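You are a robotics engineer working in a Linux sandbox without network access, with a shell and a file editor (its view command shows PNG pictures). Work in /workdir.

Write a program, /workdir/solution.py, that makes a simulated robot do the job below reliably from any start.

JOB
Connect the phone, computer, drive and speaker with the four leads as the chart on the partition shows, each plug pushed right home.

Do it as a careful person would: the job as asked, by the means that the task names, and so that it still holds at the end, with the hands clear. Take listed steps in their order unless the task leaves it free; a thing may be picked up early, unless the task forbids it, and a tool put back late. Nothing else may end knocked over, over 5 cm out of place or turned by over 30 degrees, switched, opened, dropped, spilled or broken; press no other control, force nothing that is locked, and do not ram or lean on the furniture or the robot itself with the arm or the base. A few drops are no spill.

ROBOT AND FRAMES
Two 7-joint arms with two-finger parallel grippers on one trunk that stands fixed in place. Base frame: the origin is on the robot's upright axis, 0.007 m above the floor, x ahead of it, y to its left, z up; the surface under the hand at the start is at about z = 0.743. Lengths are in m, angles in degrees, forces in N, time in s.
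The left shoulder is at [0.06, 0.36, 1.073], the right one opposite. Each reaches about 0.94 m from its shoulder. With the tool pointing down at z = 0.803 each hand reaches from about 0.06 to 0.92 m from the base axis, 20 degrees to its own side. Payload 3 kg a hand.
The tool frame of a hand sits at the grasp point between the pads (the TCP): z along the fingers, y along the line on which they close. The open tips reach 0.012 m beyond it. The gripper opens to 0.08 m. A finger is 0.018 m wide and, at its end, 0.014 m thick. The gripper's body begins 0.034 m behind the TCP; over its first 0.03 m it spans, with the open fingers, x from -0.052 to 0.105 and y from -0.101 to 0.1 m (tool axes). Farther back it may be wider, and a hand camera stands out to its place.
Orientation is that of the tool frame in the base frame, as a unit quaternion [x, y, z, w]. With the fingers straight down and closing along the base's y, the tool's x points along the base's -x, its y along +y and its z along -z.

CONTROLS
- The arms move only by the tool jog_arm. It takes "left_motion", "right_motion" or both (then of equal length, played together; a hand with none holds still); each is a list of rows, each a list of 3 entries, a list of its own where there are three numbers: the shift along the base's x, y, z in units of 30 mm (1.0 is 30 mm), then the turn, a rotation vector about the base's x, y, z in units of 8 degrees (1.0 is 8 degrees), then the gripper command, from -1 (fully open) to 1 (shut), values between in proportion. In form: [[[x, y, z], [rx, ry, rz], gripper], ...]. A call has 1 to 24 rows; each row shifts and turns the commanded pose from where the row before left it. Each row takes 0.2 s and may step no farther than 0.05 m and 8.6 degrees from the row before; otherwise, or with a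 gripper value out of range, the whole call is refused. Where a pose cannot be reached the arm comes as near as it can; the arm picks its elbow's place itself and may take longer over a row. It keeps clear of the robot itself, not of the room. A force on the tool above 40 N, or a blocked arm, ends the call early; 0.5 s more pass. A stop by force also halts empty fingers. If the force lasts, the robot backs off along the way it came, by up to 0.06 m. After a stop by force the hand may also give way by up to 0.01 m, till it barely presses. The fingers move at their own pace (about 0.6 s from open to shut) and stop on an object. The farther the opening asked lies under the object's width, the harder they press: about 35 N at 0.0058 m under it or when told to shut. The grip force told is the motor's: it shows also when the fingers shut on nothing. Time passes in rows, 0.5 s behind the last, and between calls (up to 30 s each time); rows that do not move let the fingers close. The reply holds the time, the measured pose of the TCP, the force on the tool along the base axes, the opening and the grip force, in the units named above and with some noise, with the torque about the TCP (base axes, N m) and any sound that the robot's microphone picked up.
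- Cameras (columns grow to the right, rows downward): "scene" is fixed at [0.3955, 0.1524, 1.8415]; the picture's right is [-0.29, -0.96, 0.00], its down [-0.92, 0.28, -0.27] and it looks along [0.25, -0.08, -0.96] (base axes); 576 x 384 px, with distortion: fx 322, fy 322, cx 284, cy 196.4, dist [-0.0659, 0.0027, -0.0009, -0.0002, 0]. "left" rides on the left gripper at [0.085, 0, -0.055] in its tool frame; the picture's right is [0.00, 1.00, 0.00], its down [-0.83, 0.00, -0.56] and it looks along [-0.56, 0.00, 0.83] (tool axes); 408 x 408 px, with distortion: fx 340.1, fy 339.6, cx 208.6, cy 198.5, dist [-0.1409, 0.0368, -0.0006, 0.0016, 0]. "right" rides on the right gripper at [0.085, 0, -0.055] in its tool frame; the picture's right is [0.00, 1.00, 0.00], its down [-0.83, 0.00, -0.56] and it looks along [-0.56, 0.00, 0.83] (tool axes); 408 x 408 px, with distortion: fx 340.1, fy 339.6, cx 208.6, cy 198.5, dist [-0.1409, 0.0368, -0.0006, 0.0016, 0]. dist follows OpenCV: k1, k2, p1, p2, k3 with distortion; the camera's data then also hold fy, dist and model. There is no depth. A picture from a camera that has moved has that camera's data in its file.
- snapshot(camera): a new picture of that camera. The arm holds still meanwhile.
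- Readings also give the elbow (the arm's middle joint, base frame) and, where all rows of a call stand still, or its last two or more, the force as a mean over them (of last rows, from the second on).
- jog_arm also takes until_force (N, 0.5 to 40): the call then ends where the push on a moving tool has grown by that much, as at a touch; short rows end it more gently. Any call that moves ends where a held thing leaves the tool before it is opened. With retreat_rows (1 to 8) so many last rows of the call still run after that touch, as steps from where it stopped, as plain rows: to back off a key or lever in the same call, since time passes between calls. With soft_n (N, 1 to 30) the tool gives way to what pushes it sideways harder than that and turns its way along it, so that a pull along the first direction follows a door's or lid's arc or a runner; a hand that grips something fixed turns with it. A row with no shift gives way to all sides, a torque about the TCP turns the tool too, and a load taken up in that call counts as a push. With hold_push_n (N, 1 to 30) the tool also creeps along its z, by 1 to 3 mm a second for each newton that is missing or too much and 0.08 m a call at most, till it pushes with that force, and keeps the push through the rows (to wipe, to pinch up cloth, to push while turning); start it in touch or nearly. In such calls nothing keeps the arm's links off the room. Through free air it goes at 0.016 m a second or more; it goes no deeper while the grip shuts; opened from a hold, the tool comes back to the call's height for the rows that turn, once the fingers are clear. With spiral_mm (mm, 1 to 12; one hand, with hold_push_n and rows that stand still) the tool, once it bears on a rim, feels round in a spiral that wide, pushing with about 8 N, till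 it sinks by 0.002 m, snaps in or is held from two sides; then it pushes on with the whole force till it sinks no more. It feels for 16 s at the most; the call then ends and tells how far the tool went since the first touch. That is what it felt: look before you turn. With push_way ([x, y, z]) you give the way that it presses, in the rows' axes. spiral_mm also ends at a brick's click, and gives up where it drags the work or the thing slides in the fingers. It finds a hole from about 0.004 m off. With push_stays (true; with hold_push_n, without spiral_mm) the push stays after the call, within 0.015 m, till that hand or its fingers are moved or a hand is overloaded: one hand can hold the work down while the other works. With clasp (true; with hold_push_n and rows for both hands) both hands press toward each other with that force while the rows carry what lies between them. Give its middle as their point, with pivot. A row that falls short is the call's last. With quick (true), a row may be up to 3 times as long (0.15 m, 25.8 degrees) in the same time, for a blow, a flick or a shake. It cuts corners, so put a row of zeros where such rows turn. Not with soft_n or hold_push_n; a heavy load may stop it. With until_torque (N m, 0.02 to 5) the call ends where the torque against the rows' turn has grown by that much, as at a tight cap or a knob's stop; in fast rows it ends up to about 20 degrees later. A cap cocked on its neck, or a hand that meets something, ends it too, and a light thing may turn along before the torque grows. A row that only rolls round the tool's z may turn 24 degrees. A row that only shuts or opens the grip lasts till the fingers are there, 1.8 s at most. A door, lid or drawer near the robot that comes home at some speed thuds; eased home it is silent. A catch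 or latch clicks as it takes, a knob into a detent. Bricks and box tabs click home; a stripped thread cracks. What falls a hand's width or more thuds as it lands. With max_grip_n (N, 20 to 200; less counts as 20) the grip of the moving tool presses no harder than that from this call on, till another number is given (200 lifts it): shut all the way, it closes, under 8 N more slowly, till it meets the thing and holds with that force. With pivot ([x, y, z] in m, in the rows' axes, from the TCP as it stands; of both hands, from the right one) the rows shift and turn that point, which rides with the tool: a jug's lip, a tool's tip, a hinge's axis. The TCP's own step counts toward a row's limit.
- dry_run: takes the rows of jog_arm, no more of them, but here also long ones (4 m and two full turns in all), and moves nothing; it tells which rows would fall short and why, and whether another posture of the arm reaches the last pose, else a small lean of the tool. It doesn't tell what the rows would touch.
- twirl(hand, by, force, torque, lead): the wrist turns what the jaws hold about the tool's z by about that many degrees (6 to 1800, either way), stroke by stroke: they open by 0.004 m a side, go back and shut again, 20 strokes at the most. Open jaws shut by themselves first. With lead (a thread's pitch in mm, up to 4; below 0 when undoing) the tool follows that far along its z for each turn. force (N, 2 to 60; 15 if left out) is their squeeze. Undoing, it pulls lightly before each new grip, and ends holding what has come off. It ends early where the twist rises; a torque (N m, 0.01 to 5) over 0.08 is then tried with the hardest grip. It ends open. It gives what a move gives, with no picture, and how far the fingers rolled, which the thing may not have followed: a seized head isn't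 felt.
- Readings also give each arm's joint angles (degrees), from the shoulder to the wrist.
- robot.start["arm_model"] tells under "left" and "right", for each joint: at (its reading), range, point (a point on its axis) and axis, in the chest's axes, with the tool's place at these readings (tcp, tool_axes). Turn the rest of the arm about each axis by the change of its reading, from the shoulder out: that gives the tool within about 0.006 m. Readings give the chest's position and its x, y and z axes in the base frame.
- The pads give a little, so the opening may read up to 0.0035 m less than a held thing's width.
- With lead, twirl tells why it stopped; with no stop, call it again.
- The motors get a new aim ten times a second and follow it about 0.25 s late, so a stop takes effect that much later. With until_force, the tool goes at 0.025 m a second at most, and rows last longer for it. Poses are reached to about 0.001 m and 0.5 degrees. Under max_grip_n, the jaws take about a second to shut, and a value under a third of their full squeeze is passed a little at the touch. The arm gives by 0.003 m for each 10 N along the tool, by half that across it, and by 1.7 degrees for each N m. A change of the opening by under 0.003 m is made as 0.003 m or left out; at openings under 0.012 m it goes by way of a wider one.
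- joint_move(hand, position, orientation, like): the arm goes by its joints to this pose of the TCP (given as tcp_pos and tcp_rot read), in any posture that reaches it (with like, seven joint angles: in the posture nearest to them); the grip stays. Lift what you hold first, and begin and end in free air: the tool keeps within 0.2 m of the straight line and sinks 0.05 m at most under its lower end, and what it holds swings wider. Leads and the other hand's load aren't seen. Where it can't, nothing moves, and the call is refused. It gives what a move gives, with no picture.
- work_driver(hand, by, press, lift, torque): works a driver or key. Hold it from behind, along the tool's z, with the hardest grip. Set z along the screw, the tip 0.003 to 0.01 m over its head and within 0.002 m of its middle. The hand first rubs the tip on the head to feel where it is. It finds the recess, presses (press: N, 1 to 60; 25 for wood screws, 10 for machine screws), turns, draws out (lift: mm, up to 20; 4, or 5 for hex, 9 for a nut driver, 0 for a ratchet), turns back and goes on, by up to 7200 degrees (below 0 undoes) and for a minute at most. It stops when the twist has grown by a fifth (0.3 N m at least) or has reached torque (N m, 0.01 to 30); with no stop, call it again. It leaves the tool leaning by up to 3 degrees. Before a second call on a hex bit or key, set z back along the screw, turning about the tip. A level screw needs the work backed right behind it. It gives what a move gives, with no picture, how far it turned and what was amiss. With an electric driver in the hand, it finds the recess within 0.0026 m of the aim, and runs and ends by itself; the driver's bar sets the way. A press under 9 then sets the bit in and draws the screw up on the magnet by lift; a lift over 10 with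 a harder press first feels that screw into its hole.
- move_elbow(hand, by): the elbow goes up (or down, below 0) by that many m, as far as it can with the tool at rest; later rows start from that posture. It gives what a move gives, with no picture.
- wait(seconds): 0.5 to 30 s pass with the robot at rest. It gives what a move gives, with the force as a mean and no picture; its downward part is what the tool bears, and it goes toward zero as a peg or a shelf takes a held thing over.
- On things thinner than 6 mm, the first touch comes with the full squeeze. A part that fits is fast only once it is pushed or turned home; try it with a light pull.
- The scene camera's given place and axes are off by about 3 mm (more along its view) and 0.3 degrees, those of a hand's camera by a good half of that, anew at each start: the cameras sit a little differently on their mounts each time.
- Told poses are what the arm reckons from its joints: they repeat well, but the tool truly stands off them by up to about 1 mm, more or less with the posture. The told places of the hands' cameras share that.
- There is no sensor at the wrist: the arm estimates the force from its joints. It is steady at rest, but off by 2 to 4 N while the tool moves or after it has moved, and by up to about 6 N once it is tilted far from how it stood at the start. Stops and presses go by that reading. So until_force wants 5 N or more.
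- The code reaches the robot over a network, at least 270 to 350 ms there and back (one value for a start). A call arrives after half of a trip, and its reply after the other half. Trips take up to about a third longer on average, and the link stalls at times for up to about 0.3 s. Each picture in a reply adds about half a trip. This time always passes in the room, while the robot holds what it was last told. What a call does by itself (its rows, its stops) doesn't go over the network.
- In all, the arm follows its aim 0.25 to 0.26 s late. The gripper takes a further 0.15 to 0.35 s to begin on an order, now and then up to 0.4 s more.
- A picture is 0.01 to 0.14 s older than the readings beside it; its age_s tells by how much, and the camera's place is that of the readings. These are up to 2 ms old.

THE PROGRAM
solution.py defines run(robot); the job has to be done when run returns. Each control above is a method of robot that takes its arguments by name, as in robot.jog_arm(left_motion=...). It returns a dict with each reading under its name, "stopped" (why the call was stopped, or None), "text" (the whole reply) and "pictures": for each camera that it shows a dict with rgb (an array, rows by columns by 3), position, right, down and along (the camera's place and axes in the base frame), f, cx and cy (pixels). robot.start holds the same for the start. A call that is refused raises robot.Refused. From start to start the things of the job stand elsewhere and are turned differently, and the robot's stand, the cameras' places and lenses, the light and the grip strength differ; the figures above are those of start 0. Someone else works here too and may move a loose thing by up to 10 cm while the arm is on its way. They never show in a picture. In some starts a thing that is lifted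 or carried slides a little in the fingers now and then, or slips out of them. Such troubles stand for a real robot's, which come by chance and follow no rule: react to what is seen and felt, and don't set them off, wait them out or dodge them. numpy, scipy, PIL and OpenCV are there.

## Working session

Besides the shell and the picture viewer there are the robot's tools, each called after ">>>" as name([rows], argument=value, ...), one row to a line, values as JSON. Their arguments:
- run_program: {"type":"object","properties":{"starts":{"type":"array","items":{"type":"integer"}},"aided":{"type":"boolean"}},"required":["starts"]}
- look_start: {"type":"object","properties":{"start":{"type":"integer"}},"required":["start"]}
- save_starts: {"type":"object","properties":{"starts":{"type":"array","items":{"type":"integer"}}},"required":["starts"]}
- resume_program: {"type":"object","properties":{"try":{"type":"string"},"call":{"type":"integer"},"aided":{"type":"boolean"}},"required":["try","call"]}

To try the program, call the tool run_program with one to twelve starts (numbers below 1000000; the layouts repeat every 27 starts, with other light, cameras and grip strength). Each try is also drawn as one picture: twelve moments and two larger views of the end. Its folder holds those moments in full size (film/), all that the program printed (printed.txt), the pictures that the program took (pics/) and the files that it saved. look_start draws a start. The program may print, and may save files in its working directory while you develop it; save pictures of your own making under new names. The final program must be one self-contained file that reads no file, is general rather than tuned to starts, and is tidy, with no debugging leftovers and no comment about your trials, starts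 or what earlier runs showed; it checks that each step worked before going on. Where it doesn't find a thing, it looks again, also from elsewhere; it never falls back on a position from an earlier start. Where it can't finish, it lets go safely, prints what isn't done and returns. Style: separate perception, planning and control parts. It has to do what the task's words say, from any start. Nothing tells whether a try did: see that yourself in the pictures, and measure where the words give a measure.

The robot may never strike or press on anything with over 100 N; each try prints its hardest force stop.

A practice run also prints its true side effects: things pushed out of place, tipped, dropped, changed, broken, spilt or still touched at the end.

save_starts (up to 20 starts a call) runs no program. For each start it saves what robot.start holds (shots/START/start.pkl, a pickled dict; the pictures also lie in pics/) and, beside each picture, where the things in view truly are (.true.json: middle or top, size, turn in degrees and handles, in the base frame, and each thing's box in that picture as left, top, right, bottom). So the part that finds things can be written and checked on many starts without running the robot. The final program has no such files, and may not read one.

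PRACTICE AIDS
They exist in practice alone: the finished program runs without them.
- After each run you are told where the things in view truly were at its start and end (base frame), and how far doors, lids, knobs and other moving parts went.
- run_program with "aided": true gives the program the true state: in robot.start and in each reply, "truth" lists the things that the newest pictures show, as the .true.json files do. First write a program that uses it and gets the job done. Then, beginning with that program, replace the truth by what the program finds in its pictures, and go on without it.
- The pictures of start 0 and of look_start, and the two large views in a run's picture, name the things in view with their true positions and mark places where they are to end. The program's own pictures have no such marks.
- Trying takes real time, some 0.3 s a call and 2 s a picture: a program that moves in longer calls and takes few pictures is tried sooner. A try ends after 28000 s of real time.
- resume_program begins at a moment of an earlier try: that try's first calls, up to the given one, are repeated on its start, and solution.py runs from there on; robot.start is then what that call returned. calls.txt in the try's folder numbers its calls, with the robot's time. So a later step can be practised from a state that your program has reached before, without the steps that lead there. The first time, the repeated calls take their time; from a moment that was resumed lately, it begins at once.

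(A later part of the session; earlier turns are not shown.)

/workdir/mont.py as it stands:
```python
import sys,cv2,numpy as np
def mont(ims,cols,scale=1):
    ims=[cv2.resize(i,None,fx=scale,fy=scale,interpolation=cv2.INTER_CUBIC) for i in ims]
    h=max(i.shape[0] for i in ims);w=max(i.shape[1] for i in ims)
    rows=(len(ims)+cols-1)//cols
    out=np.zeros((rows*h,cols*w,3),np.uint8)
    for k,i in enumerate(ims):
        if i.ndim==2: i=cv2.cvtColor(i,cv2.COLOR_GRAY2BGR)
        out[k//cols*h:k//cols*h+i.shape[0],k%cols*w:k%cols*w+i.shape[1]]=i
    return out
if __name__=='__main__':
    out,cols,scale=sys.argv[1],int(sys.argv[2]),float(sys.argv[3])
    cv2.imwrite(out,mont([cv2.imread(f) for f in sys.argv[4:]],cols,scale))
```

View /workdir/tmp/a.png

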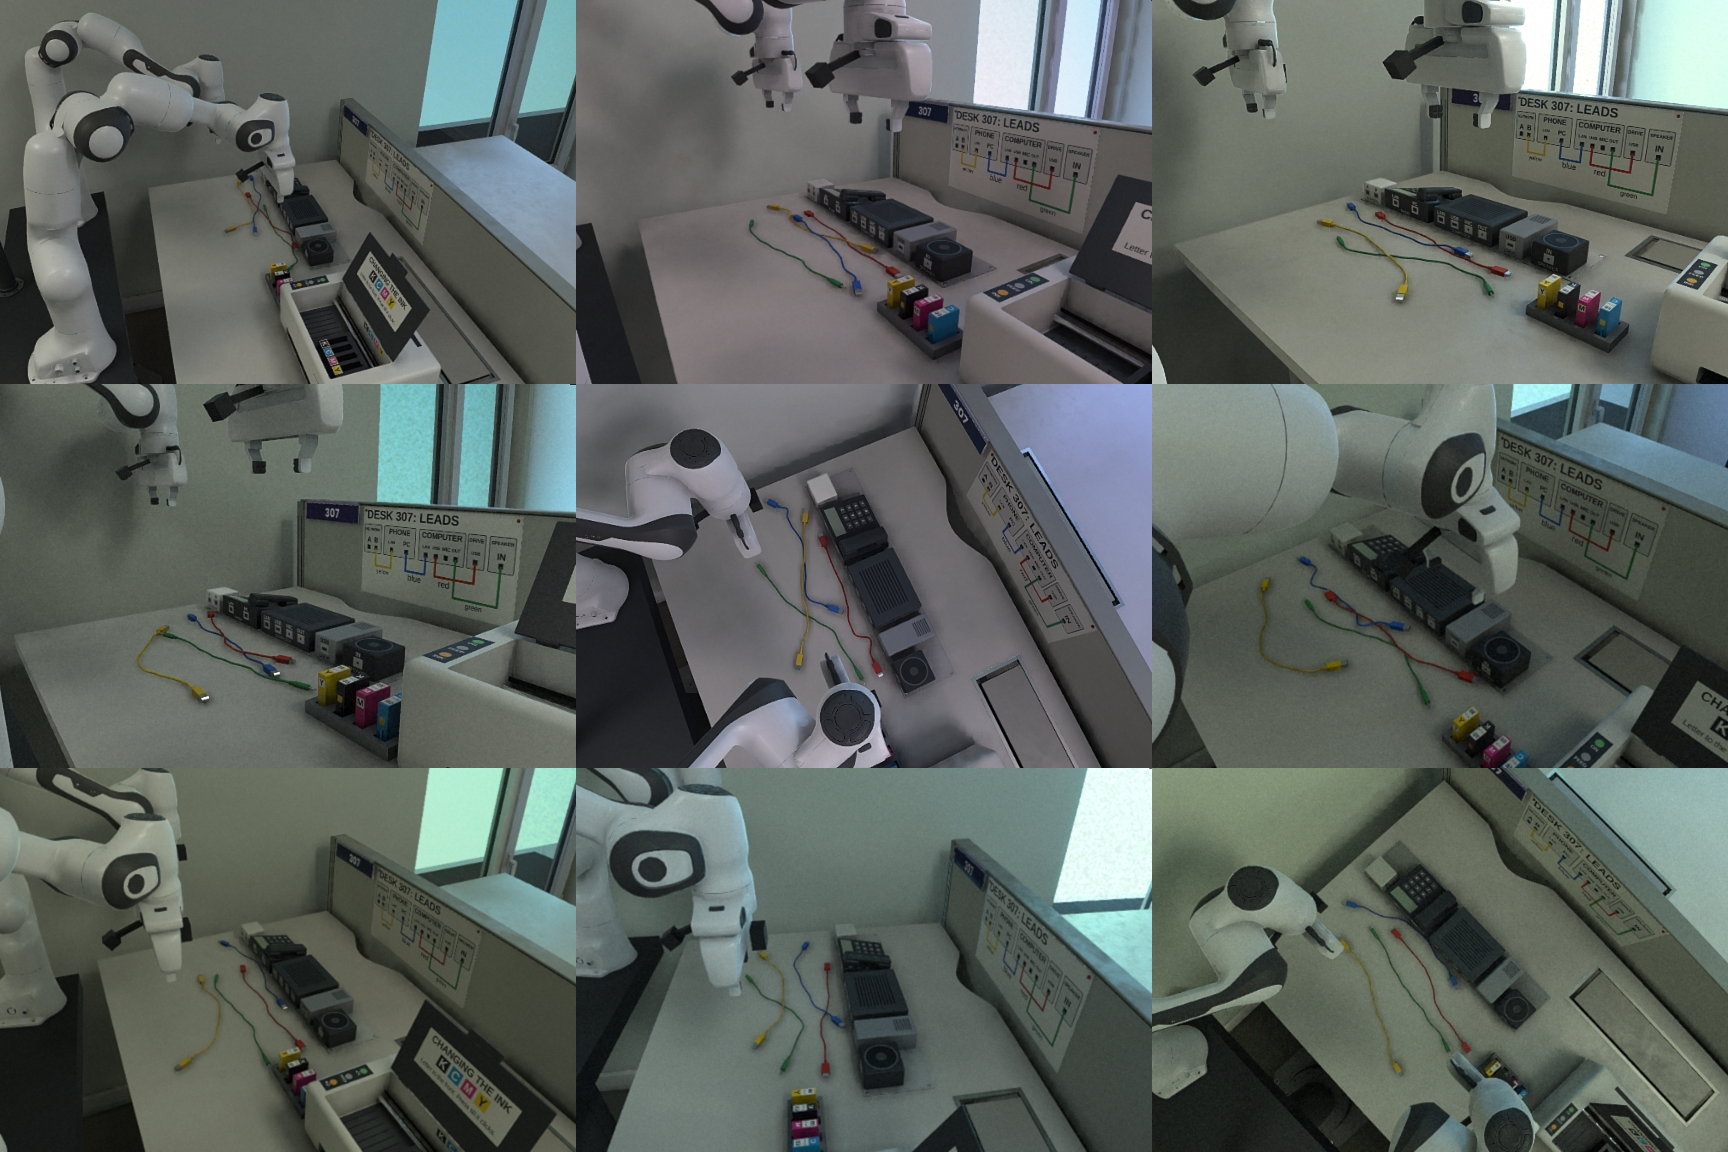

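View /workdir/tmp/b.png

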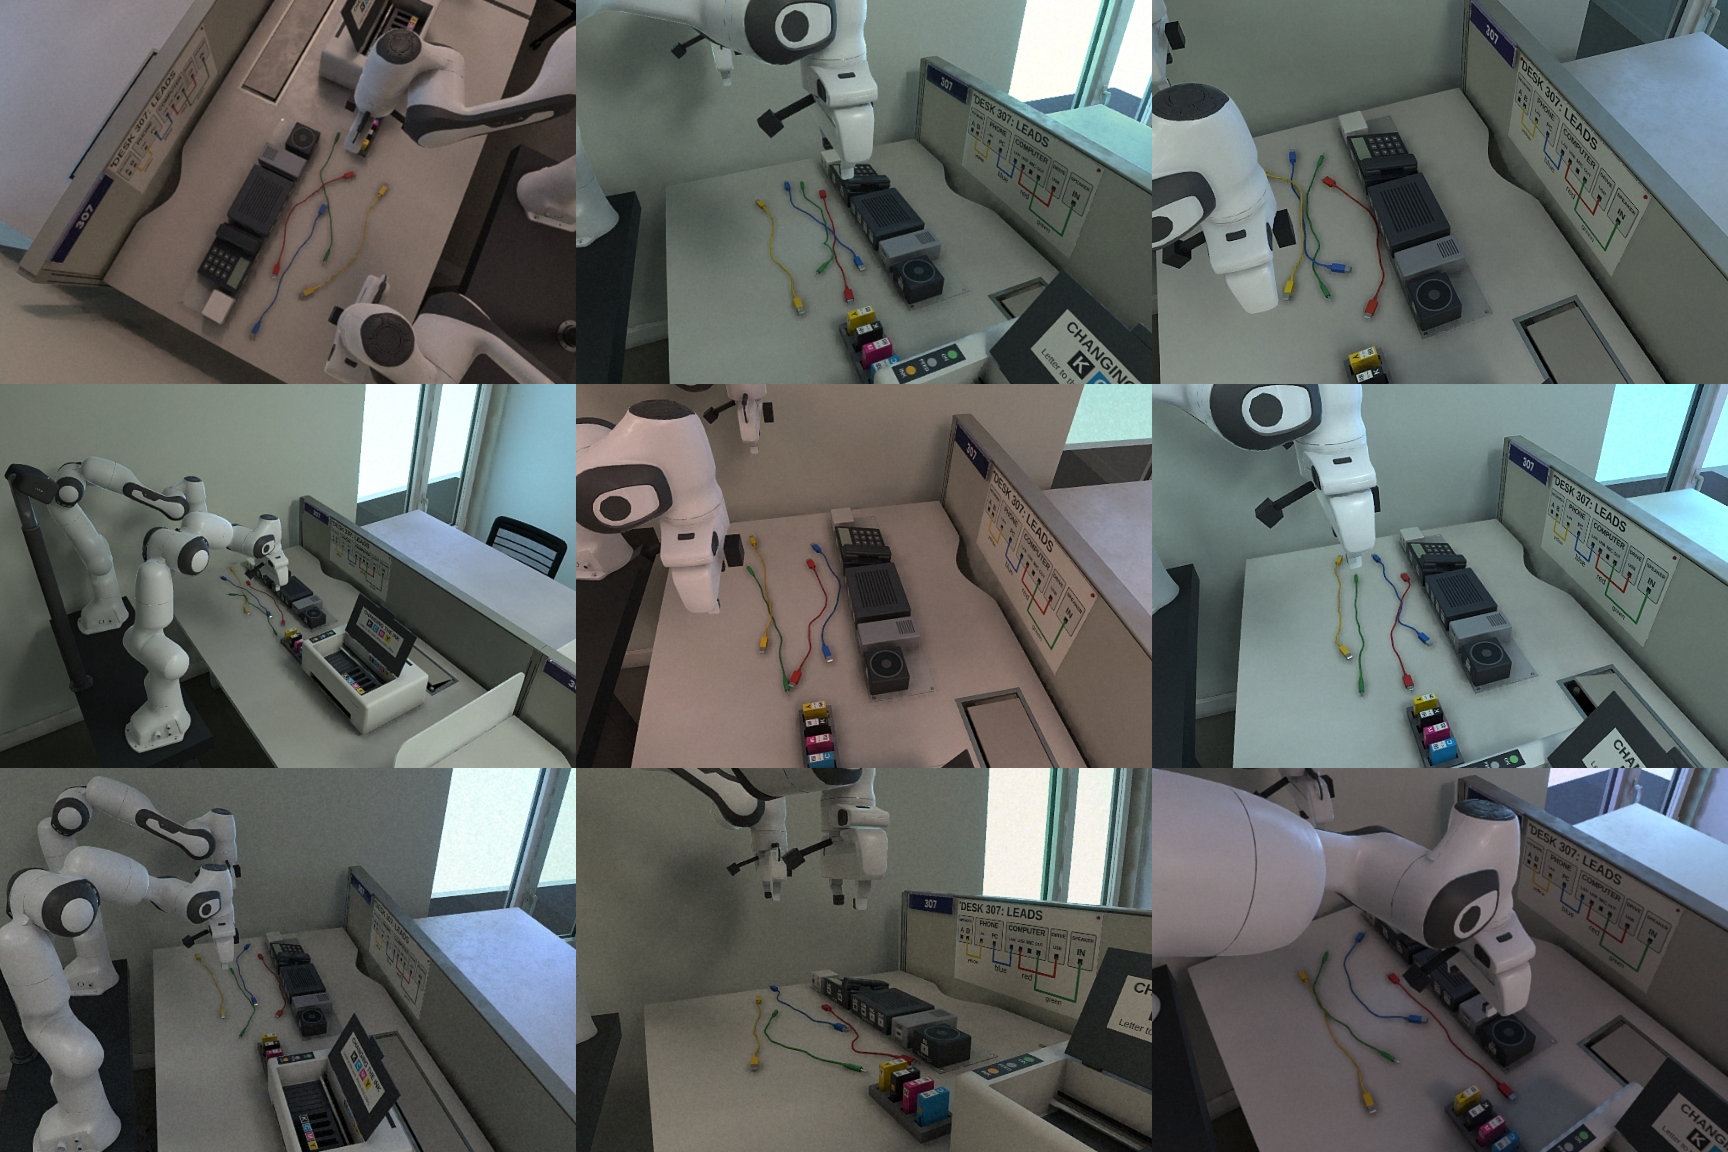

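```bash
cd /workdir; python3 -c "
import cv2
from mont import mont
c={1:(300,55,490,190),10:(365,95,530,215),11:(350,90,530,215),12:(355,115,525,240),25:(370,125,530,250),8:(340,85,520,220)}
cv2.imwrite('tmp/a.png',mont([cv2.imread(f'shots/{s}/pics/000_scene.png')[b[1]:b[3],b[0]:b[2]] for s,b in c.items()],3,3))
"; python3 - <<'E'
import json
for s in range(27):
    th={}
    for c in ['scene','left','right']:
        for t in json.load(open(f'/workdir/shots/{s}/pics/000_{c}.true.json'))['things']:
            th[t['name']]=t
    print(s,[ (k[0],th[k]['size']) for k in sorted(th) if 'plug' in k], th.get('cartridge holder'))
E
```

```text
0 [('b', [0.014, 0.012, 0.051]), ('g', [0.01, 0.01, 0.052]), ('r', [0.017, 0.01, 0.047]), ('y', [0.014, 0.012, 0.051])] None
1 [('b', [0.014, 0.012, 0.051]), ('g', [0.01, 0.01, 0.052]), ('r', [0.017, 0.01, 0.047]), ('y', [0.014, 0.012, 0.051])] {'name': 'cartridge holder', 'centre': [0.556, -0.297, 0.75], 'size': [0.144, 0.067, 0.017], 'yaw': -93.0, 'tilt': 0, 'foot_top_z': [0.742, 0.759], 'box': [-6, -22, 107, 18]}
2 [('b', [0.014, 0.012, 0.051]), ('g', [0.01, 0.01, 0.052]), ('r', [0.017, 0.01, 0.047]), ('y', [0.014, 0.012, 0.051])] None
3 [('b', [0.014, 0.012, 0.051]), ('g', [0.01, 0.01, 0.052]), ('r', [0.017, 0.01, 0.047]), ('y', [0.014, 0.012, 0.051])] {'name': 'cartridge holder', 'centre': [0.648, -0.302, 0.754], 'size': [0.139, 0.065, 0.017], 'yaw': -93.0, 'tilt': 0, 'foot_top_z': [0.746, 0.762], 'box': [12, 148, 122, 200]}
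4 [('b', [0.014, 0.012, 0.051]), ('g', [0.01, 0.01, 0.052]), ('r', [0.017, 0.01, 0.047]), ('y', [0.014, 0.012, 0.051])] None
5 [('b', [0.014, 0.012, 0.051]), ('g', [0.01, 0.01, 0.052]), ('r', [0.017, 0.01, 0.047]), ('y', [0.014, 0.012, 0.051])] {'name': 'cartridge holder', 'centre': [0.562, -0.344, 0.755], 'size': [0.16, 0.075, 0.019], 'yaw': -93.0, 'tilt': 0, 'foot_top_z': [0.745, 0.764], 'box': [17, -24, 180, 61]}
6 [('b', [0.014, 0.012, 0.051]), ('g', [0.01, 0.01, 0.052]), ('r', [0.017, 0.01, 0.047]), ('y', [0.014, 0.012, 0.051])] None
7 [('b', [0.014, 0.012, 0.051]), ('g', [0.01, 0.01, 0.052]), ('r', [0.017, 0.01, 0.047]), ('y', [0.014, 0.012, 0.051])] {'name': 'cartridge holder', 'centre': [0.609, -0.363, 0.751], 'size': [0.141, 0.066, 0.017], 'yaw': -96.0, 'tilt': 0, 'foot_top_z': [0.743, 0.76], 'box': [38, 152, 160, 214]}
8 [('b', [0.014, 0.012, 0.051]), ('g', [0.01, 0.01, 0.052]), ('r', [0.017, 0.01, 0.047]), ('y', [0.014, 0.012, 0.051])] None
9 [('b', [0.014, 0.012, 0.051]), ('g', [0.01, 0.01, 0.052]), ('r', [0.017, 0.01, 0.047]), ('y', [0.014, 0.012, 0.051])] {'name': 'cartridge holder', 'centre': [0.628, -0.334, 0.76], 'size': [0.156, 0.073, 0.019], 'yaw': -94.0, 'tilt': 0, 'foot_top_z': [0.75, 0.769], 'box': [-4, 13, 170, 110]}
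10 [('b', [0.014, 0.012, 0.051]), ('g', [0.01, 0.01, 0.052]), ('r', [0.017, 0.01, 0.047]), ('y', [0.014, 0.012, 0.051])] None
11 [('b', [0.014, 0.012, 0.051]), ('g', [0.01, 0.01, 0.052]), ('r', [0.017, 0.01, 0.047]), ('y', [0.014, 0.012, 0.051])] {'name': 'cartridge holder', 'centre': [0.684, -0.247, 0.76], 'size': [0.14, 0.065, 0.017], 'yaw': -84.0, 'tilt': 0, 'foot_top_z': [0.752, 0.768], 'box': [40, 146, 162, 206]}
12 [('b', [0.014, 0.012, 0.051]), ('g', [0.01, 0.01, 0.052]), ('r', [0.017, 0.01, 0.047]), ('y', [0.014, 0.012, 0.051])] None
13 [('b', [0.014, 0.012, 0.051]), ('g', [0.01, 0.01, 0.052]), ('r', [0.017, 0.01, 0.047]), ('y', [0.014, 0.012, 0.051])] {'name': 'cartridge holder', 'centre': [0.577, -0.29, 0.768], 'size': [0.161, 0.075, 0.019], 'yaw': -89.0, 'tilt': 0, 'foot_top_z': [0.758, 0.778], 'box': [-6, 53, 180, 144]}
14 [('b', [0.014, 0.012, 0.051]), ('g', [0.01, 0.01, 0.052]), ('r', [0.017, 0.01, 0.047]), ('y', [0.014, 0.012, 0.051])] {'name': 'cartridge holder', 'centre': [0.634, -0.256, 0.764], 'size': [0.148, 0.069, 0.018], 'yaw': -88.0, 'tilt': 0, 'foot_top_z': [0.755, 0.773], 'box': [-11, 2, 153, 93]}
15 [('b', [0.014, 0.012, 0.051]), ('g', [0.01, 0.01, 0.052]), ('r', [0.017, 0.01, 0.047]), ('y', [0.014, 0.012, 0.051])] {'name': 'cartridge holder', 'centre': [0.644, -0.173, 0.761], 'size': [0.156, 0.073, 0.019], 'yaw': -84.0, 'tilt': 0, 'foot_top_z': [0.752, 0.77], 'box': [62, 215, 182, 269]}
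16 [('b', [0.014, 0.012, 0.051]), ('g', [0.01, 0.01, 0.052]), ('r', [0.017, 0.01, 0.047]), ('y', [0.014, 0.012, 0.051])] {'name': 'cartridge holder', 'centre': [0.643, -0.284, 0.751], 'size': [0.142, 0.066, 0.017], 'yaw': -88.0, 'tilt': 0, 'foot_top_z': [0.742, 0.759], 'box': [14, 134, 156, 199]}
17 [('b', [0.014, 0.012, 0.051]), ('g', [0.01, 0.01, 0.052]), ('r', [0.017, 0.01, 0.047]), ('y', [0.014, 0.012, 0.051])] None
18 [('b', [0.014, 0.012, 0.051]), ('g', [0.01, 0.01, 0.052]), ('r', [0.017, 0.01, 0.047]), ('y', [0.014, 0.012, 0.051])] {'name': 'cartridge holder', 'centre': [0.628, -0.28, 0.769], 'size': [0.147, 0.069, 0.018], 'yaw': -90.0, 'tilt': 0, 'foot_top_z': [0.76, 0.777], 'box': [2, 27, 169, 109]}
19 [('b', [0.014, 0.012, 0.051]), ('g', [0.01, 0.01, 0.052]), ('r', [0.017, 0.01, 0.047]), ('y', [0.014, 0.012, 0.051])] None
20 [('b', [0.014, 0.012, 0.051]), ('g', [0.01, 0.01, 0.052]), ('r', [0.017, 0.01, 0.047]), ('y', [0.014, 0.012, 0.051])] {'name': 'cartridge holder', 'centre': [0.64, -0.258, 0.75], 'size': [0.151, 0.07, 0.018], 'yaw': -87.0, 'tilt': 0, 'foot_top_z': [0.741, 0.759], 'box': [23, 136, 169, 204]}
21 [('b', [0.014, 0.012, 0.051]), ('g', [0.01, 0.01, 0.052]), ('r', [0.017, 0.01, 0.047]), ('y', [0.014, 0.012, 0.051])] {'name': 'cartridge holder', 'centre': [0.64, -0.292, 0.763], 'size': [0.162, 0.076, 0.019], 'yaw': -91.0, 'tilt': 0, 'foot_top_z': [0.753, 0.772], 'box': [-13, 77, 144, 162]}
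22 [('b', [0.014, 0.012, 0.051]), ('g', [0.01, 0.01, 0.052]), ('r', [0.017, 0.01, 0.047]), ('y', [0.014, 0.012, 0.051])] {'name': 'cartridge holder', 'centre': [0.632, -0.279, 0.764], 'size': [0.139, 0.065, 0.017], 'yaw': -87.0, 'tilt': 0, 'foot_top_z': [0.755, 0.772], 'box': [30, 156, 152, 211]}
23 [('b', [0.014, 0.012, 0.051]), ('g', [0.01, 0.01, 0.052]), ('r', [0.017, 0.01, 0.047]), ('y', [0.014, 0.012, 0.051])] None
24 [('b', [0.014, 0.012, 0.051]), ('g', [0.01, 0.01, 0.052]), ('r', [0.017, 0.01, 0.047]), ('y', [0.014, 0.012, 0.051])] {'name': 'cartridge holder', 'centre': [0.585, -0.255, 0.767], 'size': [0.15, 0.07, 0.018], 'yaw': -93.0, 'tilt': 0, 'foot_top_z': [0.758, 0.776], 'box': [-14, 140, 109, 207]}
25 [('b', [0.014, 0.012, 0.051]), ('g', [0.01, 0.01, 0.052]), ('r', [0.017, 0.01, 0.047]), ('y', [0.014, 0.012, 0.051])] {'name': 'cartridge holder', 'centre': [0.624, -0.205, 0.756], 'size': [0.142, 0.066, 0.017], 'yaw': -86.0, 'tilt': 0, 'foot_top_z': [0.748, 0.765], 'box': [-13, 62, 123, 139]}
26 [('b', [0.014, 0.012, 0.051]), ('g', [0.01, 0.01, 0.052]), ('r', [0.017, 0.01, 0.047]), ('y', [0.014, 0.012, 0.051])] {'name': 'cartridge holder', 'centre': [0.6, -0.285, 0.755], 'size': [0.148, 0.069, 0.018], 'yaw': -87.0, 'tilt': 0, 'foot_top_z': [0.747, 0.764], 'box': [7, 9, 185, 104]}
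```

View /workdir/tmp/a.png

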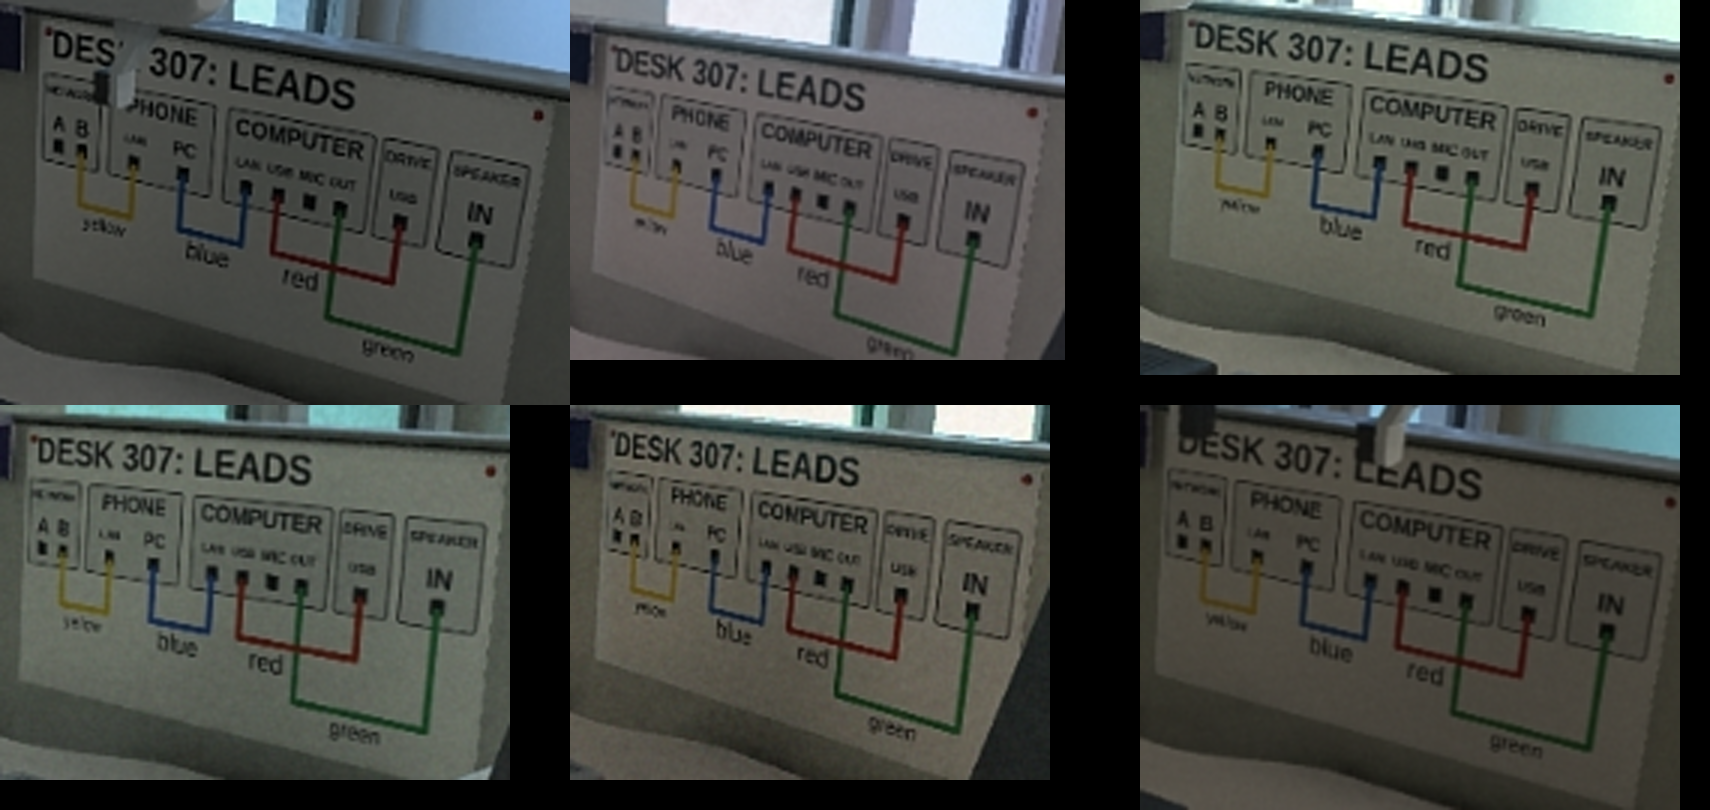

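```bash
cd /workdir; cat > lib0.py <<'E'
import numpy as np, cv2, pickle, time
from scipy.spatial.transform import Rotation as Rot
DOWN=np.diag([-1.,1.,-1.])
def rz(a): return Rot.from_euler('z',a,degrees=True).as_matrix()
def ry(a): return Rot.from_euler('y',a,degrees=True).as_matrix()
def rx(a): return Rot.from_euler('x',a,degrees=True).as_matrix()
def tool(yaw=0,lean=0): return rz(yaw)@ry(-lean)@DOWN
class Cam:
    def __init__(s,p):
        s.rgb=p.get('rgb'); s.pos=np.array(p['position'],float)
        s.R=np.array([p['right'],p['down'],p['along']],float)
        u,_,v=np.linalg.svd(s.R); s.R=u@v
        s.K=np.array([[p['f'],0,p['cx']],[0,p.get('fy',p['f']),p['cy']],[0,0,1.]])
        s.dist=np.array(p.get('dist',[0]*5),float)
    def project(s,P):
        P=np.asarray(P,float); q=(P-s.pos)@s.R.T
        x=q[...,0]/q[...,2]; y=q[...,1]/q[...,2]; r=x*x+y*y
        k1,k2,p1,p2,k3=s.dist; g=1+r*(k1+r*(k2+r*k3))
        return np.stack([(x*g+2*p1*x*y+p2*(r+2*x*x))*s.K[0,0]+s.K[0,2],(y*g+p1*(r+2*y*y)+2*p2*x*y)*s.K[1,1]+s.K[1,2]],-1)
    def ray(s,uv):
        uv=np.asarray(uv,float); n=cv2.undistortPointsIter(uv.reshape(-1,1,2),s.K,s.dist,None,None,(3,30,1e-9)).reshape(-1,2)
        d=np.c_[n,np.ones(len(n))]@s.R
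        return (d/np.linalg.norm(d,axis=1,keepdims=True)).reshape(uv.shape[:-1]+(3,))
    def at_z(s,uv,z):
        d=s.ray(uv); return s.pos+d*((z-s.pos[2])/d[...,2])[...,None]
class Arm:
    def __init__(s,robot,side):
        s.robot=robot; s.side=side; s.take(robot.start); s.cp=s.p.copy(); s.cR=s.R.copy(); s.g=1-2*min(s.width,0.08)/0.08
        if s.r[side+'_grip_force']>5: s.g=1
    def take(s,r):
        s.r=r; k=s.side
        s.p=np.array(r[k+'_tcp_pos']); s.R=Rot.from_quat(r[k+'_tcp_rot']).as_matrix(); s.width=r[k+'_grip_width']; s.F=np.array(r[k+'_contact_force'])
        return r
    def rows(s,p,R,step=0.045,turn=8,n=None):
        d=np.array(p)-s.cp; w=Rot.from_matrix(R@s.cR.T).as_rotvec(degrees=True)
        n=n or max(1,int(np.ceil(max(np.linalg.norm(d)/step,np.linalg.norm(w)/turn))))
        return [[list(d/n/0.03),list(w/n/8),s.g]]*n
    def jog(s,rows,**kw):
        return s.take(s.robot.jog_arm(**{s.side+'_motion':rows},**kw))
    def move(s,p,R=None,width=None,step=0.045,turn=8,n=None,**kw):
        if width is not None: s.g=1-2*width/0.08
        s.cp=s.p.copy(); s.cR=s.R.copy()
        R=s.cR if R is None else R
        rows=s.rows(p,R,step,turn,n)
        for i in range(0,len(rows),24):
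            r=s.jog(rows[i:i+24],**kw)
            if r['stopped']: print('STOP',r['stopped']); break
        print(s.side,'t=%.1f'%r['time_s'],'err',np.round((s.p-p)*1000,1),np.round(Rot.from_matrix(s.R@R.T).as_rotvec(degrees=True),2),'F',s.F,'w',s.width,'J',r[s.side+'_joint angles'],list(r.get('pictures') or []))
        return r
    def look(s):
        r=s.take(s.robot.snapshot(camera=s.side)); return Cam(r['pictures'][s.side])
def cam_pose(target,yaw,lean,dist):
    R=tool(yaw,lean); c=np.array(target)-dist*R@np.array([-0.56,0,0.83])
    return c-R@np.array([0.085,0,-0.055]),R
E
python3 - <<'E'
from lib0 import *
d=pickle.load(open('/workdir/shots/0/start.pkl','rb'))
c=Cam(d['pictures']['left'])
for uv in [(1482,556),(1429,558),(1313,563),(1211,565),(1090,568),(1035,569),(980,569),(933,569)]:
    print(c.at_z([(uv[0]-898)/2.2,uv[1]/2.2],0.768))
c=Cam(d['pictures']['right'])
for uv in [(843,281),(722,285),(571,290)]:
    print(c.at_z([(uv[0])/2.2,uv[1]/2.2],0.768))
E
```

```text
[0.67174559 0.40264374 0.768     ]
[0.67328996 0.3666763  0.768     ]
[0.67784202 0.28786489 0.768     ]
[0.68031562 0.21747657 0.768     ]
[0.68481552 0.1307605  0.768     ]
[0.68689465 0.08966989 0.768     ]
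[0.68822928 0.04747599 0.768     ]
[0.689556   0.01019061 0.768     ]
[0.68841339 0.01301997 0.768     ]
[ 0.69259376 -0.05900269  0.768     ]
[ 0.69680123 -0.14567459  0.768     ]
```

```bash
cd /workdir; cat > e1.py <<'E'

def run(robot):
    L=Arm(robot,'left')
    # overview
    r=L.move(*cam_pose([0.60,0.2,0.745],0,0,0.35)); print(r['text']); L.look()
    for y,yaw in [(0.385,0),(0.25,0),(0.11,0),(0.03,0),(-0.06,0)]:
        L.move(*cam_pose([0.68,y,0.77],yaw,20,0.20)); L.look()
    L.move(L.p+[0,0,0.08])
    for y,x in [(0.01,0.69),(0.09,0.687),(0.13,0.685),(0.367,0.673)]:
        L.move([x-0.045,y,0.785],tool(0,0)); L.look()
    L.move(L.p+[0,0,0.05])
    # plugs
    for p,yaw in [([0.522,0.367,0.749],109),([0.524,0.213,0.748],84),([0.622,0.221,0.748],89)]:
        L.move(np.array(p)+[0,0,0.07],tool(yaw,0)); L.look()
        L.move(np.array(p)+[0,0,0.03],tool(yaw,0)); L.look()
        L.move(np.array(p)+[0,0,0.07],tool(yaw,0))
        L.move(np.array(p)+[0,0,0.07],tool(0,0))
        L.move(np.array(p)+[-0.01,0,0.025],tool(0,0)); L.look()
        L.move(np.array(p)+[0,0,0.07],tool(0,0))
        L.move(np.array(p)+[0,0.03,0.07],tool(yaw-180,0))
        L.move(np.array(p)+[0,0.03,0.03],tool(yaw-180,0)); L.look()
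        L.move(np.array(p)+[0,0.03,0.07],tool(yaw-180,0))
E
cat lib0.py e1.py > solution.py
```

```text
(no output)
```

>>> run_program(starts=[0], aided=true)

```text
start 0: the program crashed; ended at 3 s after 2 calls; force stops 0; side effects: none; picture: runs/004_start0/film.png
truly, at the start (base frame, m): yellow lead middle [0.59, 0.187, 0.748]; yellow plug middle [0.522, 0.367, 0.749], turned 19.0 degrees; yellow plug middle [0.648, 0.004, 0.749], turned -167.0 degrees; green lead middle [0.513, 0.021, 0.746]; green plug middle [0.524, 0.213, 0.748], turned -6.0 degrees; green plug middle [0.465, -0.163, 0.748], turned 159.0 degrees; blue lead middle [0.606, 0.128, 0.748]; blue plug middle [0.64, 0.31, 0.749], turned 19.0 degrees; blue plug middle [0.572, -0.059, 0.749], turned 178.0 degrees; red lead middle [0.614, 0.031, 0.746]; red plug middle [0.622, 0.221, 0.748], turned -1.0 degrees; red plug middle [0.608, -0.159, 0.748], turned -179.0 degrees; ink cartridge middle [0.587, -0.222, 0.774], turned -87.0 degrees; ink cartridge middle [0.586, -0.256, 0.774], turned 93.0 degrees; ink cartridge middle [0.59, -0.29, 0.774], turned -87.0 degrees; ink cartridge middle [0.589, -0.324, 0.774], turned 93.0 degrees
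truly, at the end (base frame, m): yellow lead middle [0.59, 0.187, 0.748]; yellow plug middle [0.522, 0.367, 0.749], turned 19.0 degrees; yellow plug middle [0.648, 0.004, 0.749], turned -167.0 degrees; green lead middle [0.513, 0.021, 0.746]; green plug middle [0.524, 0.213, 0.748], turned -6.0 degrees; green plug middle [0.465, -0.163, 0.748], turned 159.0 degrees; blue lead middle [0.606, 0.128, 0.748]; blue plug middle [0.64, 0.31, 0.749], turned 19.0 degrees; blue plug middle [0.572, -0.059, 0.749], turned 178.0 degrees; red lead middle [0.614, 0.031, 0.746]; red plug middle [0.622, 0.221, 0.748], turned -1.0 degrees; red plug middle [0.608, -0.159, 0.748], turned -179.0 degrees; ink cartridge middle [0.587, -0.222, 0.774], turned -87.0 degrees; ink cartridge middle [0.586, -0.256, 0.774], turned 93.0 degrees; ink cartridge middle [0.59, -0.29, 0.774], turned -87.0 degrees; ink cartridge middle [0.589, -0.324, 0.774], turned 93.0 degrees
left t=2.3 err [-0.8  1.   0.5] [ 0.    0.   -0.11] F [ 1.1  0.5 -1.3] w 0.08 J [7.7, -8.4, 12.7, 142.5, 2.5, 45.7, 18.4] []
time_s: 2.3
left_tcp_pos: [0.4882, 0.201, 0.981]
left_tcp_rot: [0.001, 1.0, 0.0, 0.0]
left_contact_force: [1.1, 0.5, -1.3]
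left_wrist_torque: [-0.04, -0.02, 0.09]
left_grip_width: 0.08
left_grip_force: 0.2
left_joint angles: [7.7, -8.4, 12.7, 142.5, 2.5, 45.7, 18.4]
left_elbow: [0.0909, 0.3381, 1.397]
right_tcp_pos: [0.6148, -0.2074, 1.1074]
right_tcp_rot: [0.0, 1.0, 0.0, -0.001]
right_contact_force: [1.1, -0.5, -0.3]
right_wrist_torque: [0.13, 0.22, -0.05]
right_grip_width: 0.08
right_grip_force: 0.1
right_joint angles: [10.9, 3.4, 4.6, 108.8, -0.3, 67.9, 15.6]
right_elbow: [0.158, -0.3341, 1.3838]
left joints allow a turn about the tool's z of: [230.0, -100.0]
chest position: [-0.0, 0.0001, 1.0729]
chest axes: [[1.0, 0.0, 0.0], [0.0, 1.0, 0.0], [0.0, 0.0, 1.0]]
Traceback (most recent call last):
  File "solution.py", line 59, in run
    r=L.move(*cam_pose([0.60,0.2,0.745],0,0,0.35)); print(r['text']); L.look()
                                                                      ~~~~~~^^
  File "solution.py", line 51, in look
    r=s.take(s.robot.snapshot(camera=s.side)); return Cam(r['pictures'][s.side])
  File "solution.py", line 32, in take
    s.p=np.array(r[k+'_tcp_pos']); s.R=Rot.from_quat(r[k+'_tcp_rot']).as_matrix(); s.width=r[k+'_grip_width']; s.F=np.array(r[k+'_contact_force'])
                 ~^^^^^^^^^^^^^^
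KeyError: 'left_tcp_pos'
```

```bash
cd /workdir; sed -i "s/r=s.take(s.robot.snapshot(camera=s.side)); return/r=s.robot.snapshot(camera=s.side); s.snap=r; return/" lib0.py; sed -i "s/print(r\['text'\]); L.look()/L.look(); print({k:v for k,v in L.snap.items() if k!='pictures'}); print(robot.wait(seconds=0.5)['left_tcp_pos'],robot.wait(seconds=0.5)['left_tcp_pos'])/" e1.py; cat lib0.py e1.py > solution.py
```

```text
(no output)
```

>>> run_program(starts=[0], aided=true)

```text
start 0: the program ran to its end; ended at 96 s after 63 calls; force stops 1, the hardest at 58 N; side effects: none; picture: runs/005_start0/film.png
truly, at the start (base frame, m): yellow lead middle [0.59, 0.187, 0.748]; yellow plug middle [0.522, 0.367, 0.749], turned 19.0 degrees; yellow plug middle [0.648, 0.004, 0.749], turned -167.0 degrees; green lead middle [0.513, 0.021, 0.746]; green plug middle [0.524, 0.213, 0.748], turned -6.0 degrees; green plug middle [0.465, -0.163, 0.748], turned 159.0 degrees; blue lead middle [0.606, 0.128, 0.748]; blue plug middle [0.64, 0.31, 0.749], turned 19.0 degrees; blue plug middle [0.572, -0.059, 0.749], turned 178.0 degrees; red lead middle [0.614, 0.031, 0.746]; red plug middle [0.622, 0.221, 0.748], turned -1.0 degrees; red plug middle [0.608, -0.159, 0.748], turned -179.0 degrees; ink cartridge middle [0.587, -0.222, 0.774], turned -87.0 degrees; ink cartridge middle [0.586, -0.256, 0.774], turned 93.0 degrees; ink cartridge middle [0.59, -0.29, 0.774], turned -87.0 degrees; ink cartridge middle [0.589, -0.324, 0.774], turned 93.0 degrees
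truly, at the end (base frame, m): yellow lead middle [0.59, 0.187, 0.748]; yellow plug middle [0.522, 0.367, 0.749], turned 19.0 degrees; yellow plug middle [0.648, 0.004, 0.749], turned -167.0 degrees; green lead middle [0.513, 0.021, 0.746]; green plug middle [0.524, 0.213, 0.748], turned -6.0 degrees; green plug middle [0.465, -0.163, 0.748], turned 159.0 degrees; blue lead middle [0.606, 0.128, 0.748]; blue plug middle [0.64, 0.31, 0.749], turned 19.0 degrees; blue plug middle [0.572, -0.059, 0.749], turned 178.0 degrees; red lead middle [0.614, 0.031, 0.746]; red plug middle [0.622, 0.221, 0.748], turned -1.0 degrees; red plug middle [0.608, -0.159, 0.748], turned -179.0 degrees; ink cartridge middle [0.587, -0.222, 0.774], turned -87.0 degrees; ink cartridge middle [0.586, -0.256, 0.774], turned 93.0 degrees; ink cartridge middle [0.59, -0.29, 0.774], turned -87.0 degrees; ink cartridge middle [0.589, -0.324, 0.774], turned 93.0 degrees
left t=67.9 err [ 0.2  0.3 -1.2] [0.   0.   0.41] F [ 0.2  1.1 -1.4] w 0.08 J [2.8, 24.2, 9.1, 139.6, -13.0, 16.9, -71.9] []
left t=69.6 err [-0.7 -0.4  0.6] [ 0.09  0.24 -0.  ] F [ 1.7 -0.6 -2.3] w 0.08 J [0.2, 17.3, 12.5, 141.1, -10.0, 22.4, -74.5] []
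STOP stopped in row 22 (left hand): the arm was blocked (forearm on something outside); the commanded pose is now the measured one
left t=75.8 err [-11.  -17.8   1.5] [ 8.100e-01 -1.000e-02  1.449e+01] F [ 0.4  1.8 -0.5] w 0.08 J [-34.6, 42.9, 51.0, 118.3, -50.8, 44.2, -207.6] []
STOP stopped in row 2 (left hand): the arm was blocked; the commanded pose is now the measured one
left t=78.4 err [-10.7 -31.5  37.3] [ 1.13 -0.17 12.2 ] F [ 1.3  1.4 -0.4] w 0.08 J [-34.2, 45.5, 52.5, 116.9, -53.8, 46.2, -207.1] []
STOP stopped in row 2 (left hand): the arm was blocked (forearm on something outside); the commanded pose is now the measured one
left t=81.2 err [-11.6 -33.2  -1.9] [ 1.46 -0.34  9.92] F [ 0.9  1.8 -0.8] w 0.08 J [-34.1, 45.3, 52.6, 117.0, -54.3, 46.2, -208.7] []
STOP stopped in row 2 (left hand): the arm was blocked (forearm on something outside); the commanded pose is now the measured one
left t=83.2 err [-13.5 -51.3  -2.5] [ 1.42 -1.68 95.83] F [0.8 1.7 0. ] w 0.08 J [-34.5, 48.9, 55.9, 115.5, -58.2, 49.8, -208.1] []
STOP stopped in row 1 (left hand): the arm was blocked (forearm on something outside); the commanded pose is now the measured one
left t=85.2 err [ -4.6 -64.5  41.6] [ 1.54 -1.8  94.45] F [-0.9  2.4 -0.4] w 0.08 J [-34.3, 51.5, 57.9, 114.4, -60.7, 52.2, -207.4] []
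STOP stopped in row 1 (left hand): the arm was blocked (forearm on something outside); the commanded pose is now the measured one
left t=87.0 err [-16.3 -65.3  -4.6] [ 1.41 -2.18 92.42] F [ 1.4  0.3 -1.8] w 0.08 J [-36.0, 53.8, 60.2, 114.5, -63.9, 54.2, -207.7] []
STOP stopped in row 3 (left hand): the arm was blocked; the commanded pose is now the measured one
left t=88.3 err [-14.7 -92.1  -3.6] [   0.52    3.4  -171.26] F [ 1.1  0.1 -1.6] w 0.08 J [-35.9, 53.2, 59.7, 114.4, -62.9, 53.9, -203.2] []
STOP stopped in row 21 (left hand): the force on the tool passed its limit at 58 N (the readings are from after the stop); the commanded pose is now the measured one
left t=93.2 err [-10.3 -37.3   6. ] [  1.72  -0.59 -31.36] F [ 1.6  0.9 -2.3] w 0.08 J [-24.7, 40.7, 38.1, 118.8, -47.1, 35.6, -75.6] []
left t=95.5 err [-0.1  0.5 -0.9] [-0.4   0.25  1.16] F [ 1.3  1.3 -1.6] w 0.08 J [-27.1, 34.9, 37.0, 120.2, -35.0, 36.1, -55.6] []
```

```bash
cd /workdir; head -32 runs/005_start0/printed.txt | cut -c1-400; ls runs/005_start0 runs/005_start0/pics | head -30; python3 mont.py tmp/a.png 3 1.5 $(ls runs/005_start0/pics/*_left.png | sed -n 2,7p)
```

```text
left t=2.3 err [-0.8  1.   0.5] [ 0.    0.   -0.11] F [ 1.1  0.5 -1.3] w 0.08 J [7.7, -8.4, 12.7, 142.5, 2.5, 45.7, 18.4] []
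{'stopped': None, 'text': 'taken', 'taken': '', 'truth': [{'name': 'yellow lead', 'centre': [0.59, 0.187, 0.748], 'corners': [[0.643, 0.027, 0.749], [0.529, 0.344, 0.749], [0.529, 0.344, 0.749], [0.643, 0.027, 0.749]], 'top_z': 0.752}, {'name': 'yellow plug', 'centre': [0.522, 0.367, 0.749], 'size': [0.014, 0.012, 0.051], 'yaw': 19.0, 'tilt': 90, 'foot_top_z': [0.743, 0.755]}, {'name': 'yellow plu
[0.4882, 0.2011, 0.981] [0.4882, 0.2011, 0.981]
left t=7.8 err [ 0.3 -0.1  0.2] [-0.15  0.08  0.21] F [-0.2 -0.8 -1.7] w 0.08 J [-7.9, 17.8, 4.8, 138.6, -1.8, 3.8, -1.5] []
left t=9.8 err [ 0.2  0.4 -0.2] [ 0.34 -0.04  0.06] F [ 1.5  1.9 -1. ] w 0.08 J [22.0, 19.2, -11.2, 136.3, -9.2, 5.3, 21.1] []
left t=12.1 err [-0.7 -0.2  0.2] [-0.04  0.19  0.23] F [-0.1  2.5 -0.8] w 0.08 J [40.0, 24.5, -15.7, 126.8, -11.1, 11.9, 37.4] []
left t=14.1 err [ 0.   0.2 -0.8] [-0.32 -0.15 -0.17] F [ 0.1  2.2 -2.5] w 0.08 J [46.4, 29.3, -15.7, 118.2, -11.1, 16.6, 43.9] []
left t=16.3 err [-0.4 -0.5  0.3] [-0.09  0.08 -0.13] F [ 0.7  1.3 -1.3] w 0.08 J [51.6, 36.1, -14.6, 105.2, -10.2, 24.6, 49.5] []
left t=18.8 err [ 0.3 -0.7 -1.8] [-0.   -0.11  0.  ] F [ 0.5  0.7 -0.1] w 0.08 J [52.0, 28.2, -14.7, 104.9, -10.6, 32.5, 47.9] []
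left t=20.6 err [ 0.  -0.6  1.7] [ 0.23 -0.11  0.  ] F [ 2.3  0.6 -0.6] w 0.08 J [34.1, 45.9, -3.6, 94.1, 3.6, 40.2, 28.9] []
left t=23.1 err [0.8 1.1 0.2] [-0.11  0.    0.  ] F [ 1.5  1.4 -1. ] w 0.08 J [28.3, 40.4, -3.6, 105.0, 4.3, 34.8, 21.9] []
left t=24.8 err [ 0.  -0.4 -0.1] [-0.23  0.    0.  ] F [ 1.  1. -2.] w 0.08 J [25.4, 38.1, -3.7, 109.4, 4.6, 32.6, 18.6] []
left t=27.4 err [0.2 0.3 0.6] [ 0.23  0.23 -0.23] F [ 0.6 -0.6 -1.6] w 0.08 J [4.9, 31.6, -5.2, 121.9, 5.5, 26.9, -4.7] []
left t=29.3 err [-0.6 -0.8 -0.7] [ 0.23 -0.    0.11] F [ 0.4  0.7 -1.8] w 0.08 J [5.9, 25.0, -6.3, 123.3, 4.2, 32.1, -3.6] []
left t=33.0 err [1.1 0.2 0.7] [-0.01 -0.41  0.22] F [ 2.6  1.2 -0.4] w 0.08 J [28.2, 17.1, -25.8, 143.8, 20.2, 21.6, 93.8] []
left t=34.8 err [-0.7 -0.9 -0.1] [ 0.13  0.19 -0.04] F [ 0.4  0.1 -0.4] w 0.08 J [23.9, 23.9, -20.0, 141.8, 26.7, 17.5, 88.8] []
left t=36.5 err [-0.2  0.9  0.2] [ 0.13  0.19 -0.04] F [ 0.7  0.1 -0.8] w 0.08 J [28.8, 17.2, -26.5, 143.6, 19.9, 22.3, 93.8] []
left t=40.2 err [ 0.6 -0.3  0.4] [ 0.    0.11 -0.34] F [ 1.1  0.9 -1. ] w 0.08 J [6.6, 15.3, -6.6, 144.1, 4.9, 20.9, -4.7] []
left t=41.4 err [ 0.  -0.1 -0.4] [0.   0.23 0.46] F [ 0.5 -0.2  1.2] w 0.08 J [5.1, 22.2, -4.6, 144.4, 7.3, 13.9, -5.9] []
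left t=43.3 err [-0.8 -0.3 -0.4] [-0.11 -0.23 -0.11] F [ 0.4  0.6 -2.2] w 0.08 J [6.4, 15.2, -6.4, 144.6, 5.2, 20.1, -4.8] []
left t=45.9 err [ 1.3 -0.3  0.1] [ 0.07  0.09 -0.45] F [ 1.3 -0.8 -0.3] w 0.08 J [-10.5, 15.5, 5.3, 143.8, -4.4, 20.9, -72.7] []
left t=47.2 err [-0.2  0.  -0.4] [ 0.09 -0.07  0.28] F [ 0.9  1.5 -1.5] w 0.08 J [-7.4, 22.1, 2.2, 142.8, -3.7, 15.1, -72.4] []
left t=48.9 err [-0.9  0.3 -0.1] [ 0.09 -0.07  0.38] F [ 0.9  0.2 -1.2] w 0.08 J [-8.3, 15.2, 3.3, 144.2, -2.9, 20.5, -73.1] []
left t=53.9 err [-0.6  0.4  1. ] [ 0.48 -0.19 -0.32] F [ 0.3  2.2 -1.1] w 0.08 J [38.6, 18.9, -18.9, 139.5, 14.2, 23.3, 91.2] []
left t=55.5 err [0.4 0.  0.3] [-0.41 -0.06  0.16] F [1.  0.5 0.4] w 0.08 J [34.5, 25.4, -13.9, 137.6, 20.3, 18.6, 86.7] []
left t=57.1 err [-0.5 -0.4 -0.1] [0.18 0.32 0.09] F [ 2.1  1.8 -2.2] w 0.08 J [38.6, 19.1, -18.8, 139.2, 15.1, 23.7, 91.0] []
left t=60.1 err [ 0.  -0.2 -0.1] [ 0.    0.   -0.46] F [ 1.1 -0.3 -0.8] w 0.08 J [21.1, 17.9, -3.1, 139.6, 2.4, 22.5, 15.4] []
left t=61.5 err [-0.3  0.3 -0.2] [ 0.   -0.11  0.23] F [ 1.1  0.9 -0.2] w 0.08 J [20.8, 24.3, -2.3, 139.9, 3.5, 15.7, 15.6] []
left t=63.3 err [-0.3  0.3  0.2] [0.   0.   0.23] F [ 0.5  0.8 -1.8] w 0.08 J [21.1, 17.8, -3.2, 139.8, 2.5, 22.4, 16.0] []
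left t=66.7 err [-0.1 -0.3  0.7] [ 0.    0.   -0.65] F [ 0.9  0.2 -1. ] w 0.08 J [0.6, 17.4, 12.2, 141.0, -9.5, 22.2, -75.5] []
left t=67.9 err [ 0.2  0.3 -1.2] [0.   0.   0.41] F [ 0.2  1.1 -1.4] w 0.08 J [2.8, 24.2, 9.1, 139.6, -13.0, 16.9, -71.9] []
left t=69.6 err [-0.7 -0.4  0.6] [ 0.09  0.24 -0.  ] F [ 1.7 -0.6 -2.3] w 0.08 J [0.2, 17.3, 12.5, 141.1, -10.0, 22.4, -74.5] []
runs/005_start0:
calls.txt
film
film.png
pics
printed.txt
solution.py

runs/005_start0/pics:
000_left.json
000_left.png
000_right.json
000_right.png
000_scene.json
000_scene.png
002_left.json
002_left.png
007_left.json
007_left.png
009_left.json
009_left.png
012_left.json
012_left.png
014_left.json
014_left.png
016_left.json
016_left.png
020_left.json
020_left.png
022_left.json
```

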